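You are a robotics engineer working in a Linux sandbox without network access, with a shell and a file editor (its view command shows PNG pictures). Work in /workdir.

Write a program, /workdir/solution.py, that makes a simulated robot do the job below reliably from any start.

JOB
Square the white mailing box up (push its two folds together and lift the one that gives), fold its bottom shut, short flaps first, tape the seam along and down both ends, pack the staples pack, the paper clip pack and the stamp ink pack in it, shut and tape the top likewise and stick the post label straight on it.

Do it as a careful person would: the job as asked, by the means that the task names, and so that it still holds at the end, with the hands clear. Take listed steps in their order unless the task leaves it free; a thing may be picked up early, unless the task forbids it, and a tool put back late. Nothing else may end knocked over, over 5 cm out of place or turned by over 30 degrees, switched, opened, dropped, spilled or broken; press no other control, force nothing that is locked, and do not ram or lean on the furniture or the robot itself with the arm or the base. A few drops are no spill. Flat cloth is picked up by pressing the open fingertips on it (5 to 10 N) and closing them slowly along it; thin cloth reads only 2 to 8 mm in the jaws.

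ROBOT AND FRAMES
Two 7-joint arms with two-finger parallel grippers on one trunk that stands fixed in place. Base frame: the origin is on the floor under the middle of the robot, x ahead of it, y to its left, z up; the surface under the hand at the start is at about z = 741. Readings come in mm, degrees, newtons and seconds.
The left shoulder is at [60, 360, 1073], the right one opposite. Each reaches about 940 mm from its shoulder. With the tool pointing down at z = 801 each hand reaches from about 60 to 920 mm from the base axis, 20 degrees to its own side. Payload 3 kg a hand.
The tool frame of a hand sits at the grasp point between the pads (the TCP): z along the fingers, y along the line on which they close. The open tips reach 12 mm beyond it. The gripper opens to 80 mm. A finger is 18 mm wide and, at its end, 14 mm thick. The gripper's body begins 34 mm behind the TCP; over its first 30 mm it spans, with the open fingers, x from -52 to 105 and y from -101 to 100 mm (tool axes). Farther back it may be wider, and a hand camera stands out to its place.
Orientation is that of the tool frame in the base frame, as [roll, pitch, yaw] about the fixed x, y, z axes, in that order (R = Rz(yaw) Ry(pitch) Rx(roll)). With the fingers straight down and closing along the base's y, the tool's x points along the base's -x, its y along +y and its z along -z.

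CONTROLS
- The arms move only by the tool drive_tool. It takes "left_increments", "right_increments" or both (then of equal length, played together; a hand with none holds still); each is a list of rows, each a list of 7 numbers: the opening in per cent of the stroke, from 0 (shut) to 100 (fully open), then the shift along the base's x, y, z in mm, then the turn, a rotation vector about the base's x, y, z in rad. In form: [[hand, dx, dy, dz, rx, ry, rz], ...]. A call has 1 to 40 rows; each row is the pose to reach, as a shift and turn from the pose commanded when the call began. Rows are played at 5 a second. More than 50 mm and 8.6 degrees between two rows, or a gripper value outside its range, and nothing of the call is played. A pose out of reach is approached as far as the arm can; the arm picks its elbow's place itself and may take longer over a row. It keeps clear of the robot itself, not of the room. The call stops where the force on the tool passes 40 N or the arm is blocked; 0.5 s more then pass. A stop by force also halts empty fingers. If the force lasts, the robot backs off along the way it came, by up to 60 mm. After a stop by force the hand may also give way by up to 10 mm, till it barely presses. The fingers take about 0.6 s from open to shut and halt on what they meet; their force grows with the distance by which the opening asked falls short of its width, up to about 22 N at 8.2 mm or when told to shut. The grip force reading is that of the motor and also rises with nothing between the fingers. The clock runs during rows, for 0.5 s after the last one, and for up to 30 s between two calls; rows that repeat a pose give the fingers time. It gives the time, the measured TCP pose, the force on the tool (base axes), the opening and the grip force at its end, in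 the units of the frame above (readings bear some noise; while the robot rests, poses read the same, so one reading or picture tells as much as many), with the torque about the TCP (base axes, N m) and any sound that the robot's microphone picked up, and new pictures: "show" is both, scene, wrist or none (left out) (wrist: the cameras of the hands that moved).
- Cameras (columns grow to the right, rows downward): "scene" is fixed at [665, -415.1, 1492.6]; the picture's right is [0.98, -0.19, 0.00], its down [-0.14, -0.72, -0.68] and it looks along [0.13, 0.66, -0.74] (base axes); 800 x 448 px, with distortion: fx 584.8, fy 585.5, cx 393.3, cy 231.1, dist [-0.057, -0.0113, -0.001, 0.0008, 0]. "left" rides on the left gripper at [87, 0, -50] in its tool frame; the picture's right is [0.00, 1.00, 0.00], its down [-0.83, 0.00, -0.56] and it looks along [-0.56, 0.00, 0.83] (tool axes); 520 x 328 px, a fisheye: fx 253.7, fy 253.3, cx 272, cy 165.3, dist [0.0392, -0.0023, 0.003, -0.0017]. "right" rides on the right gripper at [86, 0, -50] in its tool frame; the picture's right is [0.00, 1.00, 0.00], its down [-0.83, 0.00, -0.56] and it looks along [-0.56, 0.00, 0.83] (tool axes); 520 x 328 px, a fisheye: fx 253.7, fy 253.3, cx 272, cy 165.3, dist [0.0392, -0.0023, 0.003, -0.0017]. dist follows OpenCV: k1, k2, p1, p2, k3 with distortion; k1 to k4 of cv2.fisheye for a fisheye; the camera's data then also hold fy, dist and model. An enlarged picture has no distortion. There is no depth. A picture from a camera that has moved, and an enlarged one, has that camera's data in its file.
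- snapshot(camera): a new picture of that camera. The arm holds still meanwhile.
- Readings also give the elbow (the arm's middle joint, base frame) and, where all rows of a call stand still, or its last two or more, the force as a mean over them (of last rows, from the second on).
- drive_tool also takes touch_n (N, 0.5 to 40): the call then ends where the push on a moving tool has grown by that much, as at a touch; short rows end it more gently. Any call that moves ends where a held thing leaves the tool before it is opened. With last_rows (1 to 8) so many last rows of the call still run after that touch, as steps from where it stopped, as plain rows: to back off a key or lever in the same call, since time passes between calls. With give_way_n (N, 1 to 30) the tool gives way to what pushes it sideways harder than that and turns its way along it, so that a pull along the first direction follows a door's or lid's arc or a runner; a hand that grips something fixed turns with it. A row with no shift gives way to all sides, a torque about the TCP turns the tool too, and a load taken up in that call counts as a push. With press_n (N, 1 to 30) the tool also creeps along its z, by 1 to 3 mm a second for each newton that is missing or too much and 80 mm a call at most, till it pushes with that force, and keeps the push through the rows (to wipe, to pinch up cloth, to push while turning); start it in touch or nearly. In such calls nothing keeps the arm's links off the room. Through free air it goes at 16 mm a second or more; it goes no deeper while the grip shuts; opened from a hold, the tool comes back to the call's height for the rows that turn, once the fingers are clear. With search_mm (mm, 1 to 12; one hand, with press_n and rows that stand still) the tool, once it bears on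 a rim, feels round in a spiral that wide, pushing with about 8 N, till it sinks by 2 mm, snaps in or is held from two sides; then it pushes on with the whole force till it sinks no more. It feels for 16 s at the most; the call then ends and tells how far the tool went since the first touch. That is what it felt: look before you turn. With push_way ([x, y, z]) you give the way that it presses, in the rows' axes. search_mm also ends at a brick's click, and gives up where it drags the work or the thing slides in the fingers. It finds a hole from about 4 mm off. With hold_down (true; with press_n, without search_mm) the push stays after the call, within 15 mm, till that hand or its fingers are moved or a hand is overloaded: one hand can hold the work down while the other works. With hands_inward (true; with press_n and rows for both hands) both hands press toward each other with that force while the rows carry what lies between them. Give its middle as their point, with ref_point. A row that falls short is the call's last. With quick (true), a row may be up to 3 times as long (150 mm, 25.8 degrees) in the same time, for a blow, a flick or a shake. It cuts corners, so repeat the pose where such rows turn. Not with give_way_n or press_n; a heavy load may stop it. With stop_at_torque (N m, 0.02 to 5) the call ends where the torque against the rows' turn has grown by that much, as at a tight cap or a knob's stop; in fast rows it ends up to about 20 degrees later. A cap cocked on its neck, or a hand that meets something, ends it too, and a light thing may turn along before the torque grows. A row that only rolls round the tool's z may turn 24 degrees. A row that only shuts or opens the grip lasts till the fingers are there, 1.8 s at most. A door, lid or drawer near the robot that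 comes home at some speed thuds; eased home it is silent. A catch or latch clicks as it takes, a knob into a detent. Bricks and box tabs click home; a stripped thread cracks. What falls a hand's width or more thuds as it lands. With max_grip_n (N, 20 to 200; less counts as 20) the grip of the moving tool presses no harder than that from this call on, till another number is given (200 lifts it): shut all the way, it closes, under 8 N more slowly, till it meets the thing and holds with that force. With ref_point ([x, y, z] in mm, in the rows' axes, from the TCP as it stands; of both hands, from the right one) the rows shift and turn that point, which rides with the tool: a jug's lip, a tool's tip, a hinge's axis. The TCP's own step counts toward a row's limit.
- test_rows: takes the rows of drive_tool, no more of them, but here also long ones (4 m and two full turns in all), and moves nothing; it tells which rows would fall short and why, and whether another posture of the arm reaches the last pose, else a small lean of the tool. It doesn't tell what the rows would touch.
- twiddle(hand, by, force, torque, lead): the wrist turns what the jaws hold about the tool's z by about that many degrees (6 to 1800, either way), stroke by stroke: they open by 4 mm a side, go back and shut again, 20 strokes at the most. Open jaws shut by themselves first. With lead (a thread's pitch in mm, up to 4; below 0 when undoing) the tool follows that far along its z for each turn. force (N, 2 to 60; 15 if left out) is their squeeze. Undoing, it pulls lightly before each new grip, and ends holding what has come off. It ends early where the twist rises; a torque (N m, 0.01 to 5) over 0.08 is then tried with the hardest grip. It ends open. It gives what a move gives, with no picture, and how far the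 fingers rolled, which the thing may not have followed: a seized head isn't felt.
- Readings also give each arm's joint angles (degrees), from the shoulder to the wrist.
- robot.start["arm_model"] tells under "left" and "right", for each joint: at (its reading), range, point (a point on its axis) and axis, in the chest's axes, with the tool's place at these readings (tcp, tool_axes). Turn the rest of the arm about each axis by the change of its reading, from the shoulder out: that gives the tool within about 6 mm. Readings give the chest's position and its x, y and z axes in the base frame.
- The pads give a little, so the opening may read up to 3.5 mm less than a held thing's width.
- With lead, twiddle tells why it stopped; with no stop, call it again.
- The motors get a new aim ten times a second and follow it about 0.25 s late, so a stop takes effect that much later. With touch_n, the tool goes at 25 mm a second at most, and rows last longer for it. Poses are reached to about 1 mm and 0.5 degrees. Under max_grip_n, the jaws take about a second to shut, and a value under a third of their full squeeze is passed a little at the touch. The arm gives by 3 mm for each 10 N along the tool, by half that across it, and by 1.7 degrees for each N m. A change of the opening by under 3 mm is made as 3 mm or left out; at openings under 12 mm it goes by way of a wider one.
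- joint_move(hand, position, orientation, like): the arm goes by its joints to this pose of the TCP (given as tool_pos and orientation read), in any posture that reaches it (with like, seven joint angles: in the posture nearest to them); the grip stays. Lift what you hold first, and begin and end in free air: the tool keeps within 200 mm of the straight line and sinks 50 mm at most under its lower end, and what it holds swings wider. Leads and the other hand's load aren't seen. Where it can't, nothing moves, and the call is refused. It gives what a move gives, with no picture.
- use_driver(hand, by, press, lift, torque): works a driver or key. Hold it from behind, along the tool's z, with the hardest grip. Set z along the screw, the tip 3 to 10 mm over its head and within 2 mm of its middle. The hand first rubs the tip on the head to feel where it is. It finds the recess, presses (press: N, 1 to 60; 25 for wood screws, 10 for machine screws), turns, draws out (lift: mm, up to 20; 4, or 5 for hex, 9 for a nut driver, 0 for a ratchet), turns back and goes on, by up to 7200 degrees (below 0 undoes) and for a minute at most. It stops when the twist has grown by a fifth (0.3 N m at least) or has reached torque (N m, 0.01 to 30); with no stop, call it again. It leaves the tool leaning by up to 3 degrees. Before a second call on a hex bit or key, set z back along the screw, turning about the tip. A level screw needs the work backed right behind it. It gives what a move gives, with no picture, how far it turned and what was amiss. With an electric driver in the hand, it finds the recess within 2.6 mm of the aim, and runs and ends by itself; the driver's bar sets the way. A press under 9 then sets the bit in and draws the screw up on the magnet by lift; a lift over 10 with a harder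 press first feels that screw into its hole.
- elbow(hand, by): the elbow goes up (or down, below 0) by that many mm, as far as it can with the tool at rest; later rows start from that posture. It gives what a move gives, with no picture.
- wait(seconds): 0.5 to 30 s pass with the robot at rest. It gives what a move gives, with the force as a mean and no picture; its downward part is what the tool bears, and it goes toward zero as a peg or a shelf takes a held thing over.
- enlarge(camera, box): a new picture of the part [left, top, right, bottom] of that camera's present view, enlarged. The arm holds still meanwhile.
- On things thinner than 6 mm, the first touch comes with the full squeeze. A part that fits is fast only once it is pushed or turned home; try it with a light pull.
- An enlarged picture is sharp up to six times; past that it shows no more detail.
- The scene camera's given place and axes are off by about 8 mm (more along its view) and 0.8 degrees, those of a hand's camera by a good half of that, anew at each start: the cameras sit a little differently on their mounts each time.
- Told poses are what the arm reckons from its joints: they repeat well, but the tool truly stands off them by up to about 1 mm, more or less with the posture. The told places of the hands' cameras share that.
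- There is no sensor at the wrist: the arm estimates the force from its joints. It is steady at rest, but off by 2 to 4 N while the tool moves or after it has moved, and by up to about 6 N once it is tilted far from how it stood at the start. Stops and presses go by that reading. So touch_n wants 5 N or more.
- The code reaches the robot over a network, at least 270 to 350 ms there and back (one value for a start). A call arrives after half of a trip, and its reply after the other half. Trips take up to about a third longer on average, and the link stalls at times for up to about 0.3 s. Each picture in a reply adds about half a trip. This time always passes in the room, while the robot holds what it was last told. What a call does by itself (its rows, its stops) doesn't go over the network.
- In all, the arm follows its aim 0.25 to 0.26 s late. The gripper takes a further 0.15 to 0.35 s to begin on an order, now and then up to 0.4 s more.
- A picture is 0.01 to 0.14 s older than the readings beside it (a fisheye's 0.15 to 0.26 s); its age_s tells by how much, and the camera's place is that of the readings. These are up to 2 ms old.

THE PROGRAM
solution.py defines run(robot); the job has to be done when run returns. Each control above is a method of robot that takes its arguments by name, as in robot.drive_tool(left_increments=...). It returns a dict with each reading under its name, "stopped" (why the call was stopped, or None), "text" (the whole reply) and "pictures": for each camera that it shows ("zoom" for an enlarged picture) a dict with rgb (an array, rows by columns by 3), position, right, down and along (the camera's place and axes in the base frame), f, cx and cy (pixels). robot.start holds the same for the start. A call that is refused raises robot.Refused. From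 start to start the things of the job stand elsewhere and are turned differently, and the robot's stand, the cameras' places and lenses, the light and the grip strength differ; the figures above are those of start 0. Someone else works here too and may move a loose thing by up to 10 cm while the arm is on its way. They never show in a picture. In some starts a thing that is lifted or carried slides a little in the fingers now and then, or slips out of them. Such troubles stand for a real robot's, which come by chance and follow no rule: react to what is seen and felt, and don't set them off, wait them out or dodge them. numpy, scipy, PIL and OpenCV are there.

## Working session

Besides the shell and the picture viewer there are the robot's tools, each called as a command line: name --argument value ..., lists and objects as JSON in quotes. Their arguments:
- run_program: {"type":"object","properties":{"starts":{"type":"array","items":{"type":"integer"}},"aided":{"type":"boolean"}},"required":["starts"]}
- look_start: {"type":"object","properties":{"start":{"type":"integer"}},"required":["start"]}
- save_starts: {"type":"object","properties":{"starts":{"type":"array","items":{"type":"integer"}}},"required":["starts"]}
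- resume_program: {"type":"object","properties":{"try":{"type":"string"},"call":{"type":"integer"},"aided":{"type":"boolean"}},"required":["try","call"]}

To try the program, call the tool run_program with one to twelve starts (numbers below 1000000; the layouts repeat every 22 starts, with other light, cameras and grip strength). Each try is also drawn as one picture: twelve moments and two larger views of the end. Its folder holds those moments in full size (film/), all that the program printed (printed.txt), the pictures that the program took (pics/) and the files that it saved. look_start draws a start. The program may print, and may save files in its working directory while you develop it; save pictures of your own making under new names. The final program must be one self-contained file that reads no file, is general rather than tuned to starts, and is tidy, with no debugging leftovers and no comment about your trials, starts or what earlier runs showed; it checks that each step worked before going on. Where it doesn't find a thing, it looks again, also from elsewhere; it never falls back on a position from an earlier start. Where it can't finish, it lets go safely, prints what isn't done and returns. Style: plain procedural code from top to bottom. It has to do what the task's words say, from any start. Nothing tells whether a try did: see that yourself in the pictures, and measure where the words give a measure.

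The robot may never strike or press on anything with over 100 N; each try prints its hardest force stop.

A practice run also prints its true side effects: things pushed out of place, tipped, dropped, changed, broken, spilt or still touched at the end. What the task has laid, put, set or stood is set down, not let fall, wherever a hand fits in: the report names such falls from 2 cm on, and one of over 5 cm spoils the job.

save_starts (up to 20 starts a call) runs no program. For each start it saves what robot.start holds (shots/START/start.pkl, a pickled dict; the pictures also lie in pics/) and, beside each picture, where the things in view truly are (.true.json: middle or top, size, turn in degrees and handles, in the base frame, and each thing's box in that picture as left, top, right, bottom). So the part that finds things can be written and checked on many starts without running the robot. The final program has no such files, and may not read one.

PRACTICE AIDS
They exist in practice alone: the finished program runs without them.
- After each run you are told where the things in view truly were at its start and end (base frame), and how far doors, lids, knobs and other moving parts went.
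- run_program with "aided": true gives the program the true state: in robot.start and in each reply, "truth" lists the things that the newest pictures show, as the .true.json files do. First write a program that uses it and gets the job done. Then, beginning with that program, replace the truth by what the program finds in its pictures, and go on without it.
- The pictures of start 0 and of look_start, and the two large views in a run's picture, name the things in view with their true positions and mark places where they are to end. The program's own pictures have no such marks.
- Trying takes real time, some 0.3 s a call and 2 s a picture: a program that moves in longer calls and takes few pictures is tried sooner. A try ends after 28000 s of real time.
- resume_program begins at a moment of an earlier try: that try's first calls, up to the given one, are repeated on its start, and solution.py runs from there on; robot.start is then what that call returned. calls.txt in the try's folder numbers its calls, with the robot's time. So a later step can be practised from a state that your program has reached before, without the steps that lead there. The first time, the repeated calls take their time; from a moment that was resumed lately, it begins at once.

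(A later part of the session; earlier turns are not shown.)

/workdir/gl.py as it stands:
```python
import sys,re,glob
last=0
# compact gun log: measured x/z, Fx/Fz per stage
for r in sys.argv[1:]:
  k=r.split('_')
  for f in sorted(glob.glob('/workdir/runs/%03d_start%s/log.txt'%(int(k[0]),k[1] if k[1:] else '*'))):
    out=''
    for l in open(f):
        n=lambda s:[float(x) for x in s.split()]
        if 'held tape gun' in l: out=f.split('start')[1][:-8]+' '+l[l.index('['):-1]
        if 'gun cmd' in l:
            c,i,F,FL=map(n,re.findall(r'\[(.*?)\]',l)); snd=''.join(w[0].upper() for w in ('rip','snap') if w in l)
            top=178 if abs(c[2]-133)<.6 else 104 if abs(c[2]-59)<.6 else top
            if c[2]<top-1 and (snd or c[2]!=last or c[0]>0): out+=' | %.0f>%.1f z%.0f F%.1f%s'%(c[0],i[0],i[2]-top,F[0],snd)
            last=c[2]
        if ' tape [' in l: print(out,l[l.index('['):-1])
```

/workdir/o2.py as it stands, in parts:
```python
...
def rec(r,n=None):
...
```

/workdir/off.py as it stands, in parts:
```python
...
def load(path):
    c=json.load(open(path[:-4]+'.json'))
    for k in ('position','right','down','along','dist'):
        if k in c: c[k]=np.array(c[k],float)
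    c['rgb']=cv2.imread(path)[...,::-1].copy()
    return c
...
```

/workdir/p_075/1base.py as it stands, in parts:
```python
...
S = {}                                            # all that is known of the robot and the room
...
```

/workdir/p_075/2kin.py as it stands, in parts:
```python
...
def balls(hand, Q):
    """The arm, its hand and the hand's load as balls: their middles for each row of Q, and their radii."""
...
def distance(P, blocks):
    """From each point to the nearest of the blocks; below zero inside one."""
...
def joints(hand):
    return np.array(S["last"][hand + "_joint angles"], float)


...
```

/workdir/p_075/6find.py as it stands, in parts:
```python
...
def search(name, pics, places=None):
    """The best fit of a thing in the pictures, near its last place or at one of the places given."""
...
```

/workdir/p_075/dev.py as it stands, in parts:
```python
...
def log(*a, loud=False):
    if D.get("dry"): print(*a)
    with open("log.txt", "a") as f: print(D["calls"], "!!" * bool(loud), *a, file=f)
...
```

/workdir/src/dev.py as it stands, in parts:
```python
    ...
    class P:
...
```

```bash
cd /workdir && cat p/dev.py; python3 gl.py 75_60 | cut -c1-200 | head -90
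```

```text
# ---- DEV ----
import pickle, base64, zlib, traceback, time
np.set_printoptions(precision=1, suppress=True, linewidth=200)
D = {"calls": 0, "T": {}, "n": 0, "t0": time.time()}
def log(*a, loud=False):
    if D.get("dry"): print(*a)
    with open("log.txt", "a") as f: print(D["calls"], "!!" * bool(loud), *a, file=f)
def extra(reply):
    return " | ".join(l for l in reply["text"].split("\n") if not l.startswith(("clock", "left_", "right_", "chest")) and "joints allow" not in l and "so far" not in l)
def st(tag="", hands=HANDS):
    r = S["last"]
    log(tag, " ".join("%s %s F%s w%.1f" % (h[0].upper(), np.array(r[h + "_tool_pos"]), force(h), width(h)) for h in hands), extra(r)[:200])
def gs(B):
    G = inv(B) @ measured("right") @ inv(S["held"]["right"][1]); C = inv(B) @ S["aim"]["right"] @ inv(S["held"]["right"][1])
    log(" gun cmd", C[:3, 3], "is", G[:3, 3], "F", force("right") @ B[:3, :3], "FL", force("left") @ B[:3, :3], "w", width("right"), "M %.2f" % (np.array(S["last"]["right_ft_torque"]) @ B[:3, 1]), "t %.2f" % np.degrees(rotvec(C[:3, :3].T @ G[:3, :3])[2]), extra(S["last"])[:50])
def truth():
    return D["T"]
def take_truth(r):
    for t in r.get("truth") or []:
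        D["T"][t["name"].replace("white mailing ", "")] = dict(t, call=D["calls"])
        if t["name"] == "staples pack": D.setdefault("zt", t["foot_top_z"][0] - 8)
def fresh():
    return {k: t for k, t in D["T"].items() if t["call"] >= D.get("moved", 0)}
def angles():
    return " ".join("%s=%.0f" % ("".join(w[:2] if w in ("back", "bottom") else w[0] for w in k.split()[1:]), t["now"]) for k, t in sorted(fresh().items(), key=lambda k: k[0].split()[2:] + k[0].split()) if "now" in t and abs(t["now"]) > 2.5)
class Logged:
    def __init__(s, robot): s.robot = robot
    def __getattr__(s, k):
        f = getattr(s.robot, k)
        if k in ("start", "Refused"): return f
        def call(**a):
            D["calls"] += 1
            if k not in ("snapshot", "enlarge"): D["moved"] = D["calls"]
            r = f(**a); take_truth(r)
            x = extra(r)
            if k in ("drive_tool", "joint_move") and (r["stopped"] and "touch_n" not in a or "heard" in x and x.replace("rip", "").replace("snap", "").replace("heard:", "").strip(" ,|")): log("  !", D["calls"], k, x[:160], loud=True)
            return r
        return call
_begin = begin
def begin(robot):
    _begin(Logged(robot)); take_truth(robot.start)
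    if RESUME:
        s, d = pickle.loads(zlib.decompress(base64.b64decode(RESUME))); S.update(s); D.update(d, t0=time.time())
def dev_skip(i, words):
    if i < D.get("step", 0) or i > LAST: return True
    D["step"] = i
    log("==", i, words, "call", D["calls"], "clock %.0f real %.0f cpu %.0f" % (S["last"]["clock"], time.time() - D["t0"], time.process_time()))
    pickle.dump(({k: v for k, v in S.items() if k not in ("robot", "last")}, D), open("state%d.pkl" % i, "wb"))
def dev_fail():
    log("".join(traceback.format_exc().splitlines(True)[1:])[-1200:]); st("at call %d" % D["calls"]); print("  call", D["calls"]); record("fail", None, pictures(["left", "right", "scene"])); log(angles())
def dev_end():
    print("end: step", D["step"], "calls", D["calls"], "clock %.0f real %.0f" % (S["last"]["clock"], time.time() - D["t0"]))
    if LAST < 99: D["step"] += 1; pickle.dump(({k: v for k, v in S.items() if k not in ("robot", "last")}, D), open("state%d.pkl" % D["step"], "wb"))
    return LAST < 99
def off(A, B):
    e = inv(A) @ B; return np.r_[e[:3, 3], (heading(e[:3, 0]) + 90) % 180 - 90]
def seen(name, pics, match, F, form, kind):
    G = true_pose(name) if "zt" in D else None
    fl = lambda f: np.r_[f["shear"], f["upper"]]
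    e = off(G, F) if G is not None else None
    log(" ", kind, name, "rec", D["n"] + 1, "%.2f" % match, "moved", off(S["at"][name], F)[[0, 1, 3]] if name in S["at"] else None, "err", e,
        *((fl(form).round(), (fl(form) - fl(true_form())).round() if "zt" in D else "") if name == "box" else ()),
        loud=D["step"] > 0 and (match < .45 or kind != "check" and e is not None and np.abs(e[[0, 1, 3]]).max() > 4))
    record(kind, name, pics if D["step"] else [], fit=(match, F, form))
def fallen(name, pics, match, F):
    t = fresh().get({"tape gun": "red tape gun"}.get(name, name), {})
    if F is not None: log("  fallen", name, "rec", D["n"] + 1, "%.2f" % match, "at", at(F, (-141.5, 50.5, 0) if name == "tape gun" else (0, 0, S["size"][name][2] / 2)), "true", t.get("centre"), "up", F[2, :3] * 10, "yaw %.0f" % heading(F[:3, 0]), loud=True); record("fallen", name, pics, fit=(match, F))
def held(hand, pics, x, match):
    log("  held", S["held"][hand][0], "rec", D["n"] + 1, "%.2f" % match, x); record("held", None, pics, x=x)
def surveyed(pics):
    log("surveyed z err", S["at"]["table"][2, 3] - D.get("zt", np.nan)); record("calib", "box", pics, all=dict(D["T"]))
def true_pose(name):
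    T = fresh(); zt = D["zt"]
    if name == "box":
        if "box" not in T and S["form"]["stance"] == "lying" and "box back wall" in T:
            b = T["box back wall"]; ax = -np.array(b["axis"]); F = frame([*b["centre"][:2], zt], rot(Z, heading(ax)))
            return F @ frame(150 * cos(180 - b["now"]) * Y)
        if "box" not in T: return None
        b = T["box"]; c = np.array(b["centre"]); stance = S["form"]["stance"]
        if stance == "lying": return frame([*c[:2], zt], rot(Z, b["yaw"] + 90))
        n = rot(Z, b["yaw"]) @ Y if stance != "on end" else S["at"]["box"][:3, 1]
        if stance == "on end":
            ax = [np.array(t["axis"]) for k, t in T.items() if k.endswith("wall") and "axis" in t]
            if ax: n = np.cross(Z, ax[0])
        ref = np.array(T["box back wall"]["centre"]) if "box back wall" in T else S["at"]["box"][:3, 3]
        n = unit(n) * np.sign(n @ (ref - c))
        m = (c + T["box back wall"]["centre"]) / 2 if "box back wall" in T else c + 77 * n
        F = frame([*m[:2], zt], rot(Z, heading(n) + 90))
        return F @ frame(R=rot(Z, 180 * (F[:3, 0] @ S["at"]["box"][:3, 0] < 0)))
    key = {"tape gun": "red tape gun", "label feeder": "post label", "label": "post label", "board": "order board"}.get(name, name)
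    if key not in T: return None
    t = T[key]; c = t["centre"]
    if name == "tape gun": return frame([*c[:2], zt + 29], rot(Z, t["yaw"])) @ frame((141.5, -50.5, 0))
    if name == "label": return frame(c, rot(Z, t["yaw"] + 90))
    if name == "label feeder": return frame([*c[:2], zt + 75], rot(Z, t["yaw"] + 90)) @ frame((-50, 0, 0))
    if name == "board": return frame([*c[:2], zt], rot(Z, t["yaw"] + 90))
    return frame([*c[:2], t["foot_top_z"][0] + 0.3], rot(Z, t["yaw"] + 90 * (name == "paper clip pack")))
def true_form():
    T = fresh(); form = dict(S["form"], upper=list(S["form"]["upper"]))
    if form["stance"] == "lying":
        for k, s in (("box left wall", 1), ("box right wall", 1), ("box back wall", -1)):
            if k in T: form["shear"] = 90 + s * (T[k]["now"] - 90)
    elif form["stance"] != "on end":
        F = true_pose("box")
        for k, t in T.items():
            if k.endswith("bottom flap" if form["stance"] == "standing" else "top flap") and F is not None:
                form["upper"][int(round(heading(at(inv(F), t["pivot"])) / 90) + 1) % 4] = t["now"]
    return form
def record(kind, name, pics, **more):
    D["n"] += 1
    if D.get("dry"): return
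    P = [dict(p, rgb=cv2.imencode(".png", p["rgb"])[1]) for p in pics]
    P = [{k: v for k, v in p.items() if not (isinstance(v, np.ndarray) and v.size > 1e4 and k != "rgb") and k != "maps"} for p in P]
    pickle.dump(dict(kind=kind, name=name, pics=P, S={k: v for k, v in S.items() if k not in ("robot", "last")}, last={k: v for k, v in S["last"].items() if k not in ("pictures", "truth")},
                     T=fresh(), pose=true_pose(name) if name and "zt" in D else None, form=true_form() if "form" in S and "zt" in D else None, step=D.get("step"), call=D["calls"], zt=D.get("zt"), **more), open("rec%03d.pkl" % D["n"], "wb"))
def sync():
    S["aim"] = {h: measured(h) for h in HANDS}; S["grip"] = {h: width(h) for h in HANDS}Traceback (most recent call last):
  File "/workdir/gl.py", line 13, in <module>
    top=178 if abs(c[2]-133)<.6 else 104 if abs(c[2]-59)<.6 else top
                                                                 ^^^
NameError: name 'top' is not defined
```

```bash
cd /workdir && grep -n "==\|place\|locate box\|check box\|turn " runs/075_start50/log.txt | sed -n '/== 10/,$p' | head -40 | cut -c1-220
```

```text
207:422  == 10 spread the top's long flaps call 422 clock 955 real 1050 cpu 161
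210:432    check box rec 48 0.64 moved [ 1.3  1.1 -0. ] err [ 0.5  0.3 -0.8 -0. ] [88.  2.  1.  4. -1.] [ 0.  2.  1.  3. -1.]
213:445    locate box rec 49 0.71 moved [-1.1 -0.5 -0. ] err [-0.9 -0.8 -0.8 -0. ] [ 87. -64.   1. -64.   0.] [-0. -0.  1. -1.  0.]
214:445  == 11 turn it for packing call 445 clock 1001 real 1087 cpu 165
215:445  place [ 120.  -523.8    0. ] -48.0 room 16 clear 33
216:445  turn left [ 25.6 -60.   -5.7  25.6  15.   25.6  25.6  22.3]
220:455    check box rec 50 0.68 moved [ 0.4 -0.4  0. ] err [-0.5 -1.2 -0.8 -0. ] [ 88. -64.  -0. -60.   0.] [ 0. -0. -0.  3.  0.]
223:467    locate box rec 51 0.73 moved [ 0.2  5.9 -2.6] err [-0.7  0.6 -0.8 -0.3] [ 88. -63.   0. -63.   0.] [ 0.  0. -0. -1.  0.]
225:469  == 12 pack the staples pack call 469 clock 1047 real 1127 cpu 171
235:487    check box rec 55 0.73 moved [-0.7 -0.2  0.1] err [-1.4  0.3 -0.8 -0.2] [ 88. -64.  -0. -62.  -1.] [ 0. -0. -0.  1. -1.]
239:494  == 13 pack the paper clip pack call 494 clock 1093 real 1175 cpu 175
250:516    check box rec 61 0.72 moved [-0.9 -0.1  0. ] err [-1.9  0.  -0.8 -0.2] [ 87. -64.  -0. -62.  -1.] [-0. -0. -0.  0. -1.]
254:523  == 14 pack the stamp ink pack call 523 clock 1151 real 1222 cpu 179
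265:544    check box rec 67 0.72 moved [ -8.8 -10.2  -4.9] err [-2.   0.1 -0.8 -0.2] [ 88. -64.  -0. -62.  -1.] [ 0. -0. -0.  1. -1.]
267:547    locate box rec 68 0.67 moved [ -7.8 -10.   -4.9] err [-0.9  0.4 -0.8 -0.2] [ 87. -62.   0. -63.   1.] [-0.  2. -0. -1.  1.]
269:550    check box rec 69 0.70 moved [-1.  -0.1  0.1] err [-1.9  0.3 -0.8 -0.2] [ 88. -64.  -0. -63.  -1.] [ 0. -1. -0. -1. -1.]
273:557  == 15 fold the top's short flaps call 557 clock 1214 real 1282 cpu 186
281:    travel(hand, placed(base(before), ways)[hand], i == 0, [(base(before) @ T, half) for T, half in keep_off])
294:568    locate box rec 73 0.71 moved [ 0.2 -0.2 -0.1] err [-0.7  0.2 -0.8 -0.3] [ 87. -63.   0. -63.   0.] [ 0.  0.  0. -1.  0.]
299:    roll(113 if turn or stance == "lying" else 78.5, height, height, 0, lambda F: facing(F, turn), facing(home, turn), 0)
305:    travel(hand, placed(base(before), ways)[hand], i == 0, [(base(before) @ T, half) for T, half in keep_off])
319:589    locate box rec 75 0.71 moved [-0.   0.1 -0. ] err [-0.8  0.3 -0.8 -0.3] [ 87. -63.   0. -63.   0.] [ 0.  0.  0. -1.  0.]
327:    travel(hand, placed(base(before), ways)[hand], i == 0, [(base(before) @ T, half) for T, half in keep_off])
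340:596    locate box rec 77 0.72 moved [-0.1  0.   0. ] err [-0.8  0.4 -0.8 -0.3] [ 87. -63.   0. -63.   0.] [ 0.  0.  0. -1.  0.]
350:    travel(hand, placed(base(before), ways)[hand], i == 0, [(base(before) @ T, half) for T, half in keep_off])
363:610    locate box rec 79 0.71 moved [-0. -0.  0.] err [-0.9  0.4 -0.8 -0.3] [ 87. -63.   0. -63.   0.] [-0.  1. -0. -1.  0.]
372:    travel(hand, placed(base(before), ways)[hand], i == 0, [(base(before) @ T, half) for T, half in keep_off])
```

```bash
cd /workdir && grep "gun cmd\|held\|Trouble:\|== " runs/075_start60/log.txt | cut -c1-170 | head -70; grep -h finger_force -r runs/075_start60/calls.txt | head -3; head -c 600 runs/075_start60/calls.txt
```

```text
0  == 0 find the things call 0 clock 0 real 0 cpu 0
46  == 1 slide the flat box clear call 46 clock 80 real 112 cpu 19
69  == 2 lift its fold call 69 clock 130 real 185 cpu 29
94  == 3 square it up call 94 clock 186 real 238 cpu 32
117  == 4 stand it bottom up call 117 clock 240 real 285 cpu 35
147  == 5 fold the bottom's short flaps call 147 clock 298 real 338 cpu 43
168  == 6 turn it for taping call 168 clock 347 real 382 cpu 48
187  == 7 fold the bottom's long flaps call 187 clock 386 real 428 cpu 58
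214  == 8 tape the bottom call 214 clock 465 real 509 cpu 64
232    held tape gun rec 29 0.68 [1.2 1.  0.3]
242   gun cmd [120.   0. 136.] is [124.7  -0.7 136.5] F [ 4.   2.7 -7. ] FL [-5.8  1.9 27.3] w 22.1 M -0.67 t 1.18 
243   gun cmd [120.3   0.  136. ] is [121.3   0.4 136.4] F [ 2.4  3.2 -5.8] FL [-5.9  2.7 27.1] w 22.5 M -0.32 t 0.49 
244   gun cmd [120.3   0.  136. ] is [121.6   0.3 135.8] F [ 0.4  2.3 -6.4] FL [-6.   2.4 27.5] w 22.5 M -0.30 t 0.58 
245   gun cmd [120.3   0.  136. ] is [121.8  -0.2 135.8] F [ 1.8  0.9 -6.7] FL [-6.2  2.4 27.8] w 22.4 M -0.25 t 0.49 heard: rip
246   gun cmd [119.   0. 172.] is [120.7  -0.5 172.1] F [ 2.2  2.7 -6.1] FL [-6.   2.1 28. ] w 22.5 M -0.32 t 0.69 
248   gun cmd [117.5   0.  164. ] is [119.   -0.6 164.2] F [ 2.2  0.6 -5.9] FL [-6.2  2.3 27.8] w 22.7 M -0.39 t 0.50 
249   gun cmd [117.5   0.  164. ] is [118.7  -0.5 163.5] F [ 2.8  1.3 -6. ] FL [-6.1  2.  27.8] w 22.7 M -0.22 t 0.50 
250   gun cmd [117.5   0.  164. ] is [118.5  -0.2 163.8] F [ 2.4  1.1 -7.2] FL [-6.1  2.7 28. ] w 22.7 M -0.30 t 0.50 heard: rip
251   gun cmd [120.   0. 183.] is [122.   -0.3 182.7] F [ 1.8  1.4 -7.5] FL [-5.8  2.3 27.5] w 22.4 M -0.33 t 0.78 
252   gun cmd [117.5   0.  189. ] is [119.7  -0.7 188.9] F [ 2.3  1.4 -5.7] FL [-5.9  2.6 27.7] w 22.3 M -0.20 t 0.67 
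253   gun cmd [106.    0.  190.5] is [111.1  -0.3 192.1] F [ 3.6  0.9 -1.2] FL [-5.7  2.4 27.9] w 22.9 M -0.67 t 1.27 heard: rip
254   gun cmd [ 93.   0. 185.] is [ 98.4  -1.5 183.7] F [ 4.4  2.  -5. ] FL [-6.2  2.5 28. ] w 24.9 M -0.73 t 1.29 heard: rip
<run_path>.Trouble: the gun's roller is caught
268    held tape gun rec 33 0.66 [10.7 -0.2  0.3]
278   gun cmd [120.   0. 136.] is [125.2  -0.6 135.9] F [ 3.7  0.6 -5.8] FL [-8.2  2.5 26.1] w 22.2 M -0.48 t 1.17 
279   gun cmd [119.8   0.  136. ] is [121.9  -0.  135.7] F [ 0.7  1.5 -6.1] FL [-8.   2.7 25.9] w 22.4 M -0.25 t 0.46 
280   gun cmd [119.8   0.  136. ] is [121.5  -0.7 135.7] F [ 2.7  2.5 -6.1] FL [-8.   2.5 25.6] w 22.4 M -0.26 t 0.57 
281   gun cmd [119.8   0.  136. ] is [122.4  -0.5 135.7] F [ 3.   2.2 -5.4] FL [-8.5  2.6 25.8] w 22.3 M -0.41 t 0.67 heard: rip
282   gun cmd [119.   0. 172.] is [121.7  -0.1 172.3] F [ 1.6  2.6 -7.1] FL [-8.5  2.9 25.7] w 22.4 M -0.36 t 0.67 
284   gun cmd [117.5  -0.  164. ] is [118.9  -0.6 163.8] F [ 1.4  3.1 -6.7] FL [-8.3  2.7 25.7] w 22.7 M -0.20 t 0.46 
285   gun cmd [117.5  -0.  164. ] is [119.2  -0.2 163.9] F [ 2.3  2.  -6.3] FL [-8.4  2.5 25.8] w 22.7 M -0.23 t 0.47 heard: rip
286   gun cmd [120.   0. 183.] is [122.5  -0.5 183.1] F [ 1.5  2.8 -4.5] FL [-7.9  2.5 25.7] w 22.3 M -0.23 t 0.72 
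287   gun cmd [117.5  -0.  189. ] is [120.3  -0.2 188.6] F [ 1.8  2.  -5.3] FL [-8.   2.7 25.8] w 22.1 M -0.30 t 0.78 
288   gun cmd [106.    0.  190.5] is [111.5  -0.8 190.2] F [ 3.8  2.8 -3.6] FL [-7.8  3.  25.4] w 22.9 M -0.51 t 1.41 heard: rip
289   gun cmd [ 93.   0. 185.] is [ 98.8  -1.2 183.8] F [ 3.8  2.2 -4.5] FL [-8.2  2.9 25.8] w 24.7 M -0.66 t 1.45 heard: rip
<run_path>.Trouble: the gun's roller is caught
303    held tape gun rec 37 0.69 [8.3 0.1 0.2]
<run_path>.Trouble: the tape gun has slid in the jaws
346    held tape gun rec 44 0.68 [2.5 0.6 0.7]
356   gun cmd [120.  -0. 136.] is [124.3  -1.1 136.9] F [ 4.4  1.5 -6.6] FL [-6.3  2.3 27.7] w 22.2 M -0.62 t 1.06 
357   gun cmd [120.7  -0.  136. ] is [122.1  -0.  136.3] F [ 2.   1.4 -5.5] FL [-6.3  2.4 27.7] w 22.5 M -0.26 t 0.46 
358   gun cmd [120.7  -0.  136. ] is [121.4  -0.3 135.6] F [ 2.   1.8 -4.6] FL [-5.8  1.9 27.7] w 22.5 M -0.33 t 0.35 heard: rip
359   gun cmd [119.  -0. 172.] is [120.5  -0.6 172.2] F [ 2.2  2.6 -6.9] FL [-6.2  2.3 27.8] w 22.6 M -0.19 t 0.43 
361   gun cmd [117.5   0.  164. ] is [118.8  -0.4 164. ] F [ 2.4  2.6 -5.9] FL [-5.9  1.9 27.8] w 22.8 M -0.19 t 0.45 
362   gun cmd [117.5   0.  164. ] is [118.9  -0.2 163.5] F [ 1.5  1.3 -5.4] FL [-6.1  2.  28.1] w 22.8 M -0.20 t 0.56 heard: rip
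363   gun cmd [120.  -0. 183.] is [122.3  -0.7 183.6] F [ 2.2  1.8 -3.7] FL [-5.9  2.  27.7] w 22.3 M -0.26 t 0.69 
364   gun cmd [117.5  -0.  189. ] is [119.1  -0.8 189.3] F [ 2.6  2.1 -4.6] FL [-6.   1.8 28. ] w 22.2 M -0.20 t 0.58 
365   gun cmd [106.   -0.  190.5] is [110.3  -1.  191.5] F [ 5.3  2.4 -3.3] FL [-5.6  1.8 27.4] w 22.9 M -0.59 t 1.23 heard: rip
366   gun cmd [ 93.  -0. 185.] is [ 99.1  -0.7 185.6] F [ 4.9  1.8 -3.1] FL [-5.5  1.9 27.1] w 24.8 M -0.62 t 1.47 heard: rip
<run_path>.Trouble: the gun's roller is caught
380    held tape gun rec 48 0.68 [ 7.  -0.1  0.4]
390   gun cmd [120.  -0. 136.] is [125.1  -1.3 136.2] F [ 3.8  2.  -6. ] FL [-9.4  2.9 27.6] w 22.2 M -0.58 t 1.32 
391   gun cmd [119.9  -0.  136. ] is [121.9  -0.6 135.7] F [ 1.7  2.3 -5.8] FL [-9.4  2.6 27.5] w 22.5 M -0.31 t 0.72 
392   gun cmd [119.9  -0.  136. ] is [120.9  -0.8 135.9] F [ 1.9  1.7 -4.2] FL [-9.5  1.9 28.1] w 22.6 M -0.30 t 0.51 
393   gun cmd [119.9  -0.  136. ] is [121.1  -0.5 135.7] F [ 1.3  1.4 -5.4] FL [-9.1  2.  27.5] w 22.5 M -0.26 t 0.43 heard: rip
394   gun cmd [119.  -0. 172.] is [120.6  -1.  172.4] F [ 2.   1.8 -6.1] FL [-9.1  2.3 27.4] w 22.5 M -0.36 t 0.50 
396   gun cmd [117.5  -0.  164. ] is [117.5  -0.6 164.4] F [ 2.6  1.6 -6.1] FL [-9.1  2.  27.6] w 22.9 M -0.32 t 0.21 
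397   gun cmd [117.5  -0.  164. ] is [118.1  -1.4 164. ] F [ 2.7  1.9 -6.1] FL [-9.4  2.1 28. ] w 22.8 M -0.31 t 0.30 
398   gun cmd [117.5  -0.  164. ] is [118.   -1.2 164.2] F [ 1.1  2.2 -6.4] FL [-8.7  2.1 27.7] w 22.8 M -0.21 t 0.21 
399   gun cmd [120.  -0. 183.] is [122.1  -1.  182.9] F [ 1.6  1.8 -6. ] FL [-8.5  2.4 27.2] w 22.4 M -0.21 t 0.57 
400   gun cmd [117.5  -0.  189. ] is [119.4  -0.1 189.3] F [ 1.7  1.3 -4.7] FL [-8.2  2.3 27. ] w 22.4 M -0.21 t 0.67 
401   gun cmd [106.   -0.  190.5] is [111.   -0.6 192.3] F [ 4.1  1.6 -2.5] FL [-8.6  2.1 27.6] w 23.1 M -0.70 t 1.27 heard: rip
402   gun cmd [ 93.  -0. 185.] is [ 97.6  -1.  183.8] F [ 4.   2.3 -6. ] FL [-8.9  2.4 27.5] w 24.8 M -0.80 t 1.16 heard: rip
<run_path>.Trouble: the gun's roller is caught
1 0.2 s snapshot
2 0.6 s snapshot
3 1.1 s snapshot
4 5.3 s joint_move
5 6.3 s drive_tool
6 9.5 s joint_move
7 10.5 s drive_tool
8 10.8 s snapshot
9 14.7 s joint_move
10 15.8 s drive_tool
11 16.1 s snapshot
12 18.8 s joint_move
13 19.8 s drive_tool
14 20.1 s snapshot
15 22.4 s joint_move
16 23.5 s drive_tool
17 25.8 s joint_move
18 27.8 s joint_move
19 28.8 s drive_tool
20 29.1 s snapshot
21 33.0 s joint_move
22 34.0 s drive_tool
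23 34.3 s snapshot
24 37.0 s joint_move
25 38.0 s drive_tool
26 38.4 s snapshot
27 40.2 s joint_move
28 41.2 s drive_tool
29 41.5 s snapshot
30 43.5 s joint_move
31 44
```

```bash
cd /workdir && sed -n 239,275p runs/075_start50/log.txt | cut -c1-200; python3 - <<'E'
import pickle
for n in range(60,70):
    r=pickle.load(open('/workdir/runs/075_start50/rec%03d.pkl'%n,'rb'))
    t=r['T'].get('box')
    print(n,r['kind'],r['name'],r['call'],t and (t['centre'],t['yaw']), r['last']['left_tool_pos'], r['last']['left_orientation'])
E
```

```text
494  == 13 pack the paper clip pack call 494 clock 1093 real 1175 cpu 175
495  travel left [ 17.4  41.3 -12.5  75.9   9.1  63.8  -3.9] room 35
495  route left free 44 ends 44
501    locate paper clip pack rec 58 0.69 moved [1.4 0.5 0.1] err [-1.8 -1.4 -1.1  0.3]
501  hold 21 [48. 65. 30.] [ -673.  -778.  -911.  -980. -1145.  -939.  -416.    16.    14.    11.     8.     6.    12.     8.]
501  travel left [   4.1   49.6    4.3   90.1   -8.7   14.6 -174.6] room 16
505    check paper clip pack rec 59 0.71 moved [ 1.8 -0.9 -0. ] err [-0.  -2.3 -1.1  0.3]
507  paper clip pack L [858.1 241.8 765.8] F[-1.7  2.1  1.3] w65.1 
508    held paper clip pack rec 60 0.67 [ 0.2 -1.7 -0.2]
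509  travel left [ -11.8   50.2   60.7   90.9  -48.5   56.4 -170.3] room 9
509  route left free 28 ends 28
516    check box rec 61 0.72 moved [-0.9 -0.1  0. ] err [-1.9  0.  -0.8 -0.2] [ 87. -64.  -0. -62.  -1.] [-0. -0. -0.  0. -1.]
517    held paper clip pack rec 62 0.77 [ 0.7 -2.4 -0.1]
519  down L [650.9 -53.3 771.6] F[-1.6 -0.2  3.2] w65.1 
523  paper clip pack share 0.061
523  == 14 pack the stamp ink pack call 523 clock 1151 real 1222 cpu 179
523  travel left [14.1 34.6  2.  85.7 -1.3 59.7  1.9] room 36
523  route left free 31 ends 31
529    locate stamp ink pack rec 64 0.78 moved [0.7 0.4 0.8] err [-1.  -0.3 -1.1 -0.8]
529  hold 6 [70. 36. 36.] [    3.     8.    11.     8.     6.    -2.     6.  -291.  -537. -1071.  -581.  -718.   -96.     8.]
530  travel left [  -6.1   52.9   24.    87.7  -61.1   20.5 -127.7] room 11
534    check stamp ink pack rec 65 0.69 moved [ 1.8 -1.6  0.7] err [ 0.8 -1.9 -1.1 -0.1]
536  stamp ink pack L [840.3 145.6 772.3] F[-1.4  1.3  0.5] w35.3 
537    held stamp ink pack rec 66 0.68 [ 0.1  4.9 19.2]
538  travel left [  -4.    36.1   44.6   98.   -29.4   48.1 -179.2] room 20
538  route left free 24 ends 24
544    check box rec 67 0.72 moved [ -8.8 -10.2  -4.9] err [-2.   0.1 -0.8 -0.2] [ 88. -64.  -0. -62.  -1.] [ 0. -0. -0.  1. -1.]
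544  travel right [ 20.5  -4.4   1.1 125.6   3.1  55.7 -39.8] room 48
547    locate box rec 68 0.67 moved [ -7.8 -10.   -4.9] err [-0.9  0.4 -0.8 -0.2] [ 87. -62.   0. -63.   1.] [-0.  2. -0. -1.  1.]
547  travel left [  -3.4   38.2   45.7   95.8  -30.2   49.5 -183.2] room 18
550    check box rec 69 0.70 moved [-1.  -0.1  0.1] err [-1.9  0.3 -0.8 -0.2] [ 88. -64.  -0. -63.  -1.] [ 0. -1. -0. -1. -1.]
551    held stamp ink pack rec 70 0.63 [-0.4  6.  19.1]
553  down L [634.3 -47.2 806.6] F[-1.8  0.5  2.6] w35.3 
557  stamp ink pack share 0.096
557  == 15 fold the top's short flaps call 557 clock 1214 real 1282 cpu 186
558 !! travel left [ 17.5  74.2   2.2  18.4   9.8  95.7 -36.5] room -13
558    File "solution.py", line 1997, in carry_out
60 held None 508 ([680.0, -81.0, 785.0], -140.0) [858.1, 241.8, 765.8] [-179.9, -25.8, -8.8]
61 check box 516 ([680.0, -81.0, 785.0], -140.0) [650.8, -52.5, 961.7] [-179.9, -11.1, -50.4]
62 held None 517 ([680.0, -81.0, 785.0], -140.0) [650.8, -52.5, 961.7] [-179.9, -11.1, -50.4]
63 stowed paper clip pack 523 ([680.0, -81.0, 785.0], -140.0) [650.4, -52.7, 963.1] [179.9, -10.9, -50.3]
64 locate stamp ink pack 529 ([680.0, -81.0, 785.0], -140.0) [741.7, 168.6, 956.9] [-179.8, 0.0, 165.4]
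65 check stamp ink pack 534 ([680.0, -81.0, 785.0], -140.0) [804.2, 150.6, 833.3] [-179.7, -29.9, -6.1]
66 held None 537 ([675.0, -99.0, 785.0], -145.0) [840.3, 145.6, 772.3] [-179.9, -30.1, -5.1]
67 check box 544 ([675.0, -99.0, 785.0], -145.0) [635.0, -33.9, 963.1] [179.9, -10.1, -50.2]
68 locate box 547 ([675.0, -99.0, 785.0], -145.0) [635.0, -33.8, 963.1] [179.9, -10.1, -50.2]
69 check box 550 ([675.0, -99.0, 785.0], -145.0) [634.9, -47.7, 963.2] [-180.0, -10.2, -55.2]
```

```bash
cd /workdir && for r in 075_start55 075_start59 075_start45; do echo $r; grep "gun cmd" runs/$r/log.txt | cut -c1-150 | head -14; done; cat p/4shape.py
```

```text
075_start55
244   gun cmd [120.   0. 136.] is [125.2  -1.1 136.5] F [ 5.1 -6.5 -1.3] FL [-5.6  1.7 20. ] w 22.3 M -0.23 t 1.37 
245   gun cmd [119.8   0.  136. ] is [121.8  -0.4 136.2] F [ 2.4 -7.7 -3.2] FL [-5.2  1.3 19.7] w 22.5 M 0.03 t 0.56 heard: rip
246   gun cmd [119.   0. 172.] is [121.   -0.7 172.3] F [ 2.7 -6.  -3.8] FL [-5.6  1.1 20.1] w 22.5 M -0.07 t 0.59 
248   gun cmd [120.   0. 183.] is [120.4   0.  183.7] F [ 1.8 -7.  -1.9] FL [-5.7  1.4 20.2] w 22.3 M 0.19 t 0.17 
249   gun cmd [117.5   0.  189. ] is [116.9   0.1 189.9] F [ 2.  -8.  -1.4] FL [-5.   1.3 19.7] w 22.1 M 0.34 t -0.06 
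250   gun cmd [106.   -0.  190.5] is [104.8   0.  191.1] F [ 2.3 -5.7  1.5] FL [-4.8  1.4 19.4] w 22.1 M 0.41 t -0.30 heard: rip
251   gun cmd [ 93.   0. 185.] is [ 91.6   0.1 191.2] F [ 3.7 -5.6 11.8] FL [-4.   1.3 19. ] w 22.1 M 0.49 t -0.32 
252   gun cmd [ 45.   0. 185.] is [ 42.8   1.3 190.6] F [ 1.8 -7.6 10.1] FL [-3.9  1.2 19.1] w 22.1 M 0.67 t -0.40 heard: rip
257   gun cmd [-40.   0. 185.] is [-40.    1.2 190.6] F [ 2.6 -7.7 15.6] FL [-4.   2.6 13.6] w 22.1 M 0.34 t 0.22 heard: rip, rip, rip
258   gun cmd [-103.    -0.   185.5] is [-103.     1.5  190.6] F [ 3.  -6.4 14.6] FL [-4.2  2.4 13.9] w 22.1 M 0.25 t 0.14 heard: rip, rip
259   gun cmd [-113.    0.  186.] is [-116.9   -0.7  185.9] F [-1.6 -6.2 -0.4] FL [-4.   2.3 13.7] w 22.1 M 0.77 t -0.91 
260   gun cmd [-116.9    0.   187.2] is [-117.9   -0.8  187.1] F [ 2.4 -8.6 -2.6] FL [-4.4  2.4 14.2] w 22.1 M 0.46 t -0.21 
261   gun cmd [-122.2    0.   187.2] is [-122.3    0.7  187.3] F [ 1.9 -7.1 -0.7] FL [-4.3  2.7 14.1] w 22.1 M 0.51 t -0.01 
262   gun cmd [-126.9    0.   183.6] is [-128.    -0.2  183. ] F [ 0.2 -7.5 -1.4] FL [-4.3  2.2 14.2] w 22.1 M 0.57 t -0.40 
075_start59
250   gun cmd [120.   0. 136.] is [125.2  -0.4 136.5] F [ 8.9  3.1 -3.1] FL [-4.3  0.5 22.5] w 22.0 M -0.27 t 1.28 
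251   gun cmd [119.8   0.  136. ] is [121.4   0.2 135.7] F [ 5.1  2.  -1.4] FL [-4.8  0.5 22.9] w 22.3 M 0.02 t 0.59 heard: rip
252   gun cmd [119.   0. 172.] is [121.1   1.  172.2] F [ 5.8  3.7 -2.7] FL [-4.2  0.5 22.2] w 22.6 M 0.10 t 0.66 
254   gun cmd [120.   0. 183.] is [120.8   0.1 183.3] F [ 4.1  1.3 -0.2] FL [-4.1  0.8 22.6] w 22.0 M 0.21 t 0.16 
255   gun cmd [117.5   0.  189. ] is [117.    0.2 189.3] F [ 5.9  2.2 -2.1] FL [-4.5  0.5 22.7] w 22.0 M 0.27 t 0.02 
256   gun cmd [106.    0.  190.5] is [105.6  -0.1 190.9] F [ 5.6  2.2 -0.2] FL [-4.2  0.6 22.7] w 22.0 M 0.43 t -0.23 heard: rip
257   gun cmd [ 93.  -0. 185.] is [ 91.5   0.4 191. ] F [6.8 2.7 9.6] FL [-3.4  0.3 21.9] w 22.0 M 0.51 t -0.34 
258   gun cmd [ 45.   0. 185.] is [ 42.9   1.2 190.5] F [ 6.6  5.1 10.6] FL [-3.3  0.6 21.9] w 22.0 M 0.79 t -0.37 heard: rip
263   gun cmd [-40.   0. 185.] is [-41.4   1.6 190.5] F [ 4.9  2.5 13.9] FL [-3.9  0.2 18. ] w 22.0 M 0.55 t -0.33 heard: rip, rip, rip
264   gun cmd [-103.    -0.   185.5] is [-102.5    1.5  190.4] F [ 7.2  1.2 15.7] FL [-4.   0.5 18. ] w 22.0 M 0.24 t -0.02 heard: rip, rip
265   gun cmd [-113.   -0.  186.] is [-118.1   -1.2  185.7] F [ 1.8  3.7 -0.1] FL [-4.2  0.3 18. ] w 22.0 M 0.86 t -1.10 
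266   gun cmd [-116.9    0.   187.2] is [-117.6   -1.1  187. ] F [ 4.1  4.1 -2.9] FL [-4.3  0.1 18.3] w 22.3 M 0.41 t -0.00 
267   gun cmd [-122.2    0.   187.2] is [-123.5   -0.9  186.3] F [ 4.4  3.8 -0.9] FL [-4.7  0.3 18.6] w 22.3 M 0.62 t -0.30 
268   gun cmd [-126.9   -0.   183.6] is [-127.5   -0.4  183. ] F [3.5 4.3 1.1] FL [-4.5  0.5 18.5] w 22.3 M 0.50 t -0.20 
075_start45
263   gun cmd [120.  -0. 136.] is [126.4  -1.2 136.1] F [ 2.8  1.  -8.3] FL [-4.2 -0.3 22.4] w 22.0 M -0.70 t 1.55 heard: rip
264   gun cmd [119.  -0. 172.] is [123.   -0.7 171.7] F [ 1.6  2.3 -9.5] FL [-3.9 -0.9 22.2] w 22.0 M -0.61 t 1.19 heard: rip
265   gun cmd [120.  -0. 183.] is [120.1   0.3 183. ] F [ -2.2   2.3 -10.5] FL [-3.6 -0.9 21.7] w 22.0 M -0.22 t 0.22 
266   gun cmd [117.5  -0.  189. ] is [117.2  -0.2 189. ] F [-3.1  1.7 -9.9] FL [-3.3 -0.6 21.5] w 22.0 M -0.04 t -0.01 
267   gun cmd [106.   -0.  190.5] is [105.3   0.6 190.9] F [-1.2  2.3 -8. ] FL [-3.1 -0.8 21.3] w 22.0 M 0.04 t -0.02 
268   gun cmd [ 93.  -0. 185.] is [ 91.7   0.1 190.6] F [-0.1  0.6  7.3] FL [-2.2 -0.9 21. ] w 22.0 M 0.31 t -0.15 heard: rip
269   gun cmd [ 45.   0. 185.] is [ 42.6   1.1 190.6] F [1.5 2.5 7.4] FL [-2.7 -0.9 21.3] w 22.0 M 0.40 t -0.60 heard: rip
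274   gun cmd [-40.  -0. 185.] is [-40.3   1.4 191.1] F [-0.7  1.6 10.7] FL [-6.6  1.  13.6] w 22.0 M -0.13 t 0.11 heard: rip, rip, rip
275   gun cmd [-103.     0.   185.5] is [-101.3    1.6  190.9] F [0.5 1.2 9.8] FL [-6.   0.9 12.8] w 22.0 M -0.26 t 0.42 heard: rip, rip
276   gun cmd [-113.    0.  186.] is [-110.9    1.4  191. ] F [-2.2  0.7  7.9] FL [-6.4  1.2 12.8] w 22.0 M -0.32 t 0.77 
277   gun cmd [-116.9    0.   187.2] is [-120.9   -0.4  185.8] F [-3.3  0.9 -5.9] FL [-6.   0.6 13.1] w 22.0 M 0.57 t -0.81 
278   gun cmd [-122.2    0.   187.2] is [-122.7    0.8  187.1] F [-1.1  1.8 -7.1] FL [-6.5  1.3 13.8] w 22.0 M -0.02 t -0.11 
279   gun cmd [-126.9    0.   183.6] is [-127.1    0.   183.2] F [-2.3  1.7 -7.3] FL [-6.   0.9 13.4] w 22.0 M 0.00 t -0.21 
280   gun cmd [-129.    0.  178.] is [-129.4   -0.2  177.2] F [-1.6  1.5 -8.2] FL [-5.4  0.5 13.8] w 22.0 M 0.08 t -0.20 


STANCES = {"lying": frame((0, 0, HALF_W + 3), np.column_stack([Y, Z, X])), "standing": frame((0, 0, STANDING - HALF_H)),
           "on end": frame((0, 0, HALF_L + 3), rot(Y, -90)), "upright": frame((0, 0, UPRIGHT - HALF_H))}
GUN_HOLD = tool((-175, 33, 0), -Z, -X)            # the gun's frame: at the roller, x from the handle, y toward the roll


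def box_blocks(stance, shear, upper, lower, taped):
    """Walls, flaps and tape; the flaps' angles, inward from open, go round the box from a long one on."""
    lean = 2 * HALF_W * np.array([-cos(shear), sin(shear), 0])
    A, B = np.outer((-HALF_L, HALF_L), X) - (HALF_W * Y if stance == "lying" else lean / 2)
    corners, blocks = [A, B, B + lean, A + lean, A], []
    pose = STANCES[stance] @ frame(R=rot(Z, (shear - 90) * (stance == "on end")))
    for i in range(4):
        wall = pose @ frame((corners[i] + corners[i + 1]) / 2, rot(Z, heading(corners[i + 1] - corners[i])))
        half, hinge = (HALF_W, HALF_H - 3.5) if i % 2 else (HALF_L, HALF_H)
        blocks.append(block(wall, (-half, -3, -hinge), (half, 0, hinge)))
        for up, angle in ((1, -upper[i]), (-1, 180 + lower)):
            blocks.append(block(wall @ frame((0, -1.5, up * hinge), rot(X, angle)), (3 - half, -1.5, 0), (half - 3, 1.5, FLAP)))
    return blocks + [block(pose, (-HALF_L - 3, -24, HALF_H + 1.5), (HALF_L + 3, 24, HALF_H + 2.3))] * taped


def shape(name, form=None):
    """A thing's blocks in its own frame."""
    if name == "box":
        return box_blocks(**form or S["form"])
    if name in PACKS:
        return [block(np.eye(4), np.multiply(S["size"][name], (-.5, -.5, 0)), np.multiply(S["size"][name], (.5, .5, 1)))]
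    if name == "leaflet":
        return [block(frame(3.5 * Z, rot(Y, 30)), (0, -210, 0), (3, 210, 297))]
    corners = {"tape gun": [((-295, 22, -15), (-165, 44, 15)), ((-160, 6, -29), (-52, 114, 29)), ((-60, -12, -29), (12, 45, 29))],
               "label feeder": [((33, -59, -75), (140, 59, -2.5)), ((0, -30, -0.2), (100, 30, 0.2))],
               "label": [((-50, -30, 0), (50, 30, 0.4))],
               "board": [((-85, -95, 0), (85, 95, 8))],
               "table": [((0, -1200, -40), (800, 0, 0))],
               "room": [((-1500, -15, -800), (900, 400, 1500)), ((550, -1200, 0), (800, 0, 60)),
                        ((-150, -1800, -800), (900, -1305, 1500))]}
    return [block(np.eye(4), *c) for c in corners[name]]


def put(name, F):
    """Take note of where a thing is."""
    S["at"][name] = F
    blocks = S["solids"][name] = [(F @ T, half) for T, half in shape(name)]
    if name == "box":
        S["solids"]["wings"] = [blocks.pop(3 * i + 1) for i in (2, 0) if S["form"]["upper"][i] < -30]


def middle_of(name):
    return at(S["at"][name], np.mean([T[:3, 3] for T, half in shape(name)], 0))


def reframe(name, turn):
    """Take note of a pack as standing on its lowest face, its longer side along x or turned from there."""
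    R, size = S["at"][name][:3, :3], np.array(S["size"][name])
    up = np.argmax(np.abs(R[2]))
    long = np.argmax(size * (np.arange(3) != up))
    F = facing(tool(middle_of(name), R[:, up] * R[2, up], R[:, long])) @ frame(R=rot(Z, turn))
    S["size"][name] = np.abs(F[:3, :3].T @ R).round() @ size
    put(name, F @ frame(-size[up] / 2 * Z))


def reform(F=None, short=None, long=None, **form):
    """Take note of what has been done to the box."""
    S["form"].update(form)
    S["form"]["upper"] = [old if new is None else new for old, new in zip(S["form"]["upper"], (long, short) * 2)]
    put("box", S["at"]["box"] if F is None else F)


def take(hand, name, hold):
    """Take note that a hand holds a thing; the hold is the tool's pose in the thing's frame."""
    S["solids"].pop(name, None)
    S["held"][hand] = name, hold


def leave(hand):
    """Take note that a hand's load is on the table under it."""
    name, hold = S["held"].pop(hand)
    T = measured(hand) @ inv(hold)
    put(name, frame((*T[:2, 3], S["at"][name][2, 3]), rot(Z, heading(T[:3, 1]) - 90)))


def release(hand, opening):
    leave(hand)
    grip(hand, opening)


def carried():
    return [(measured(hand) @ inv(hold) @ T, half) for hand, (name, hold) in S["held"].items() if name != "label" for T, half in shape(name)]
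```

```bash
cd /workdir && cat o2.py | head -40; python3 - <<'E'
from o2 import *
import o2
for n in (65,66):
    r=rec('75_50',n)
    S['last']=r['last']
    q=joints('left'); P,rr=balls('left',q)
    print(n,q)
    print(' box',(distance(P[0],S['solids']['box'])-rr).round())
    print(' wings',(distance(P[0],S['solids']['wings'])-rr).round())
E
sed -n 528,540p runs/075_start50/calls.txt; cat runs/075_start50/printed.txt | head
```

```text
import os; os.environ['OMP_NUM_THREADS']='1'; os.environ['OPENBLAS_NUM_THREADS']='1'
import json,glob,pickle,sys,time
for f in sorted(glob.glob("/workdir/p/[0-9]*.py")): exec(compile(open(f).read().split("STEPS = [")[0],f,"exec"))
np.set_printoptions(precision=1, suppress=True, linewidth=200)
_o=open('/workdir/off.py').read(); exec(_o[_o.index('def load'):_o.index("exec(open('/workdir/src/kin")])
_dv=open('/workdir/src/dev.py').read(); exec(_dv[_dv.index('ROOMS='):_dv.index('def solid')])
_d=start(9); S.update(model=_d['arm_model'],chest=_d['chest position'],solids={},held={},grip={'left':60,'right':60},last=dict(_d))
def devroom(i):
    Rm=S["room"]=np.array(ROOMS[i])
    S["solids"]={"table":[block(Rm,[530,-640,-40],[1300,555,0])],"wall":[block(Rm,[-900,540,-800],[1500,900,1500])]}
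    return Rm
def rec(r,n=None):
    f=r if n is None else sorted(glob.glob('/workdir/runs/%03d_start%s/rec*.pkl'%tuple(map(int,r.split('_')))))[n-1 if n>0 else n]
    d=pickle.load(open(f,'rb')); S.update(d['S']); S['last']=d['last']
    if 'held' not in d['S']:
        S['held']={}
        if 'form' in S: S['form']['taped']=S['form']['upper'][0]>85
        for k in ('at','solids'):
            if 'label' in S[k]: S[k]['label feeder']=S[k].pop('label')
        if d['name']=='label': d['name']='label feeder'
    for p in d['pics']: p['rgb']=cv2.imdecode(p['rgb'],1)
    return d
def sheet(ims,cols=3,W=520,H=328,name='a'):
    o=[]
    for m in ims:
        if m.ndim==2: m=np.dstack([m]*3)
        s=min(W/m.shape[1],H/m.shape[0]); m=cv2.resize(m.astype(np.uint8),None,fx=s,fy=s,interpolation=cv2.INTER_AREA if s<1 else cv2.INTER_CUBIC); c=np.zeros((H,W,3),np.uint8); c[:m.shape[0],:m.shape[1]]=m[:H,:W]; o.append(c)
    while len(o)%cols: o.append(o[0]*0)
    show(np.vstack([np.hstack(o[i:i+cols]) for i in range(0,len(o),cols)]),name)
def upr(p,m=None):
    m=p['rgb'] if m is None else m
    return m[::-1,::-1] if p['down'][2]>0.1 else m
def dev(d):
    S.setdefault('mount',{c:np.zeros(6) for c in ('left','right','scene')}); out=[]
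    for p in d['pics']:
        for k in ('position','right','down','along'): p[k]=np.array(p[k],float)
        p.setdefault('model','plain'); q=develop(p,p['name'])
        if d['kind']=='calib' and p['name']!='scene' and 'arms' not in p:
            M=inv(frame((87,0,-50),np.column_stack([Y,(-.83,0,-.56),(-.56,0,.83)]))); b=hand_balls(80)[-4:]; q['arms']=np.c_[at(q['told']@M,b[:,:3]),b[:,3]+3]
        if 'arms' in p: q['arms']=p['arms']
65 [  -4.6   52.3   22.1   87.9  -58.7   19.9 -128.9]
 box [451. 429. 518. 519. 359. 283. 225. 151.  61.  97. 156. 142. 125. 109.  95.  79.  65.  50.  36.  20.  74. 149. 127.  53.  70. 107. 154. 146.  99.  83.]
 wings [416. 394. 484. 476. 341. 266. 204. 125.  36.  91. 162. 151. 137. 129. 115. 110. 101.  96.  76.  88.  86. 186. 172.  95. 111. 142. 164. 154. 123. 113.]
66 [  -1.3   65.8   20.8   72.3  -57.5   21.  -132. ]
 box [391. 363. 449. 489. 295. 222. 164.  93.  22.  69. 177. 161. 147. 131. 118. 102.  89.  73.  59.  43.  97. 170. 147.  65.  49.  61. 166. 158. 133. 117. 105.]
 wings [349. 322. 413. 443. 271. 198. 133.  54. -20.  59. 184. 167. 159. 140. 140. 120. 109. 100.  72.  61. 113. 182. 168.  88.  90. 105. 197. 179. 160. 140. 145.]
528 1163.1 s drive_tool
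529 1163.4 s snapshot
530 1165.8 s drive_tool
531 1168.5 s joint_move
532 1171.0 s joint_move
533 1172.1 s drive_tool
534 1172.5 s snapshot
535 1174.9 s drive_tool
536 1176.6 s drive_tool
537 1176.9 s snapshot
538 1179.4 s drive_tool
539 1181.5 s joint_move
540 1184.1 s joint_move
Could not tape the bottom: the tape gun has slipped out of the jaws.
  call 222
Could not fold the top's short flaps: the left arm cannot reach its work.
  call 558
Could not fold the top's short flaps: the left arm cannot reach its work.
  call 575
Could not fold the top's short flaps: the left arm cannot reach its work.
  call 589
Could not fold the top's short flaps: the left arm cannot reach its work.
  call 602
```

```bash
cd /workdir
python3 - <<'E'
import re,glob
for f in sorted(glob.glob('/workdir/runs/07[45]_*/log.txt')):
    out=[]
    for l in open(f):
        m=re.search(r'gun cmd \[(.*?)\] is \[(.*?)\] F \[(.*?)\]',l)
        if m:
            c,i,F=[list(map(float,g.split())) for g in m.groups()]
            if c[0]>85 and (c[2]>181 or 107<c[2]<120): out.append("%s%.1f"%("| " if c[0]>118.4 and min(abs(c[2]-183),abs(c[2]-109))<.5 else "",i[0]-c[0]))
    print(f[-19:-8]," ".join(out))
E
```

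```text
074_start24 | 0.9 0.7 0.3 0.7 | 0.6 -0.2 -0.2 1.2
074_start26 | 0.7 -0.2 -0.5 -0.3 | 0.8 0.0 -1.0 -1.1
074_start27 | 0.2 0.3 -0.1 -0.6 | 2.0 0.0 -1.8 -1.0
074_start30 | 0.2 -0.5 -0.1 -0.7 | 1.4 -0.8 -1.5 -0.1
074_start32 
074_start40 | 0.5 -0.4 -0.2 -0.6 | 0.9 -0.6 -0.7 -0.4
074_start41 | -0.6 -0.6 -1.1 -1.5 | -0.8 -0.1 0.0 -0.2
074_start42 | -0.2 0.4 0.8 -0.9 | 0.0 0.6 0.3 0.5
074_start43 | 0.1 0.1 -0.5 -1.1 | 0.1 -0.4 -0.7 -0.9
074_start44 | 0.0 -1.2 -0.8 -0.8 | 0.1 0.7 0.4 -0.9
074_start57 | -0.3 -0.1 0.3 -0.8 | 0.0 -0.3 -0.3 -0.3
074_start59 | 1.0 -0.2 -0.4 -0.1 | 0.5 0.0 -0.9 -2.1 | 1.8 -0.3 0.2 0.3 | 1.5 0.2 -0.1 1.0
075_start27 | 0.0 -0.6 0.4 -0.2 | 0.0 -1.4 -1.2 -0.1
075_start32 | 0.7 0.4 -0.3 -1.1 | 0.5 0.2 -0.1 -0.1
075_start36 | 0.0 0.5 0.5 0.4 | 0.4 0.5 -0.1 -0.5
075_start45 | 0.1 -0.3 -0.7 -1.3 | 0.4 -0.6 -0.5 -0.8
075_start47 | 0.2 -1.2 -0.5 -1.5 | -0.6 0.0 -0.2 -0.3
075_start50 | 0.1 -0.1 0.0 -0.4
075_start51 | -0.4 -0.7 -0.4 -0.8 | 0.8 0.3 -0.5 0.7
075_start55 | 0.4 -0.6 -1.2 -1.4 | 1.0 1.2 -0.8 0.2
075_start57 | 0.2 -0.3 0.1 0.0 | 0.0 0.5 0.2 -0.3
075_start59 | 0.8 -0.5 -0.4 -1.5 | 0.8 0.0 -0.6 -0.9
075_start60 | 2.0 2.2 5.1 5.4 | 2.5 2.8 5.5 5.8 | 2.3 1.6 4.3 6.1 | 2.1 1.9 5.0 4.6
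075_start61 | 1.0 -0.4 -0.2 -0.9 | 1.3 0.2 -1.0 -0.2
```

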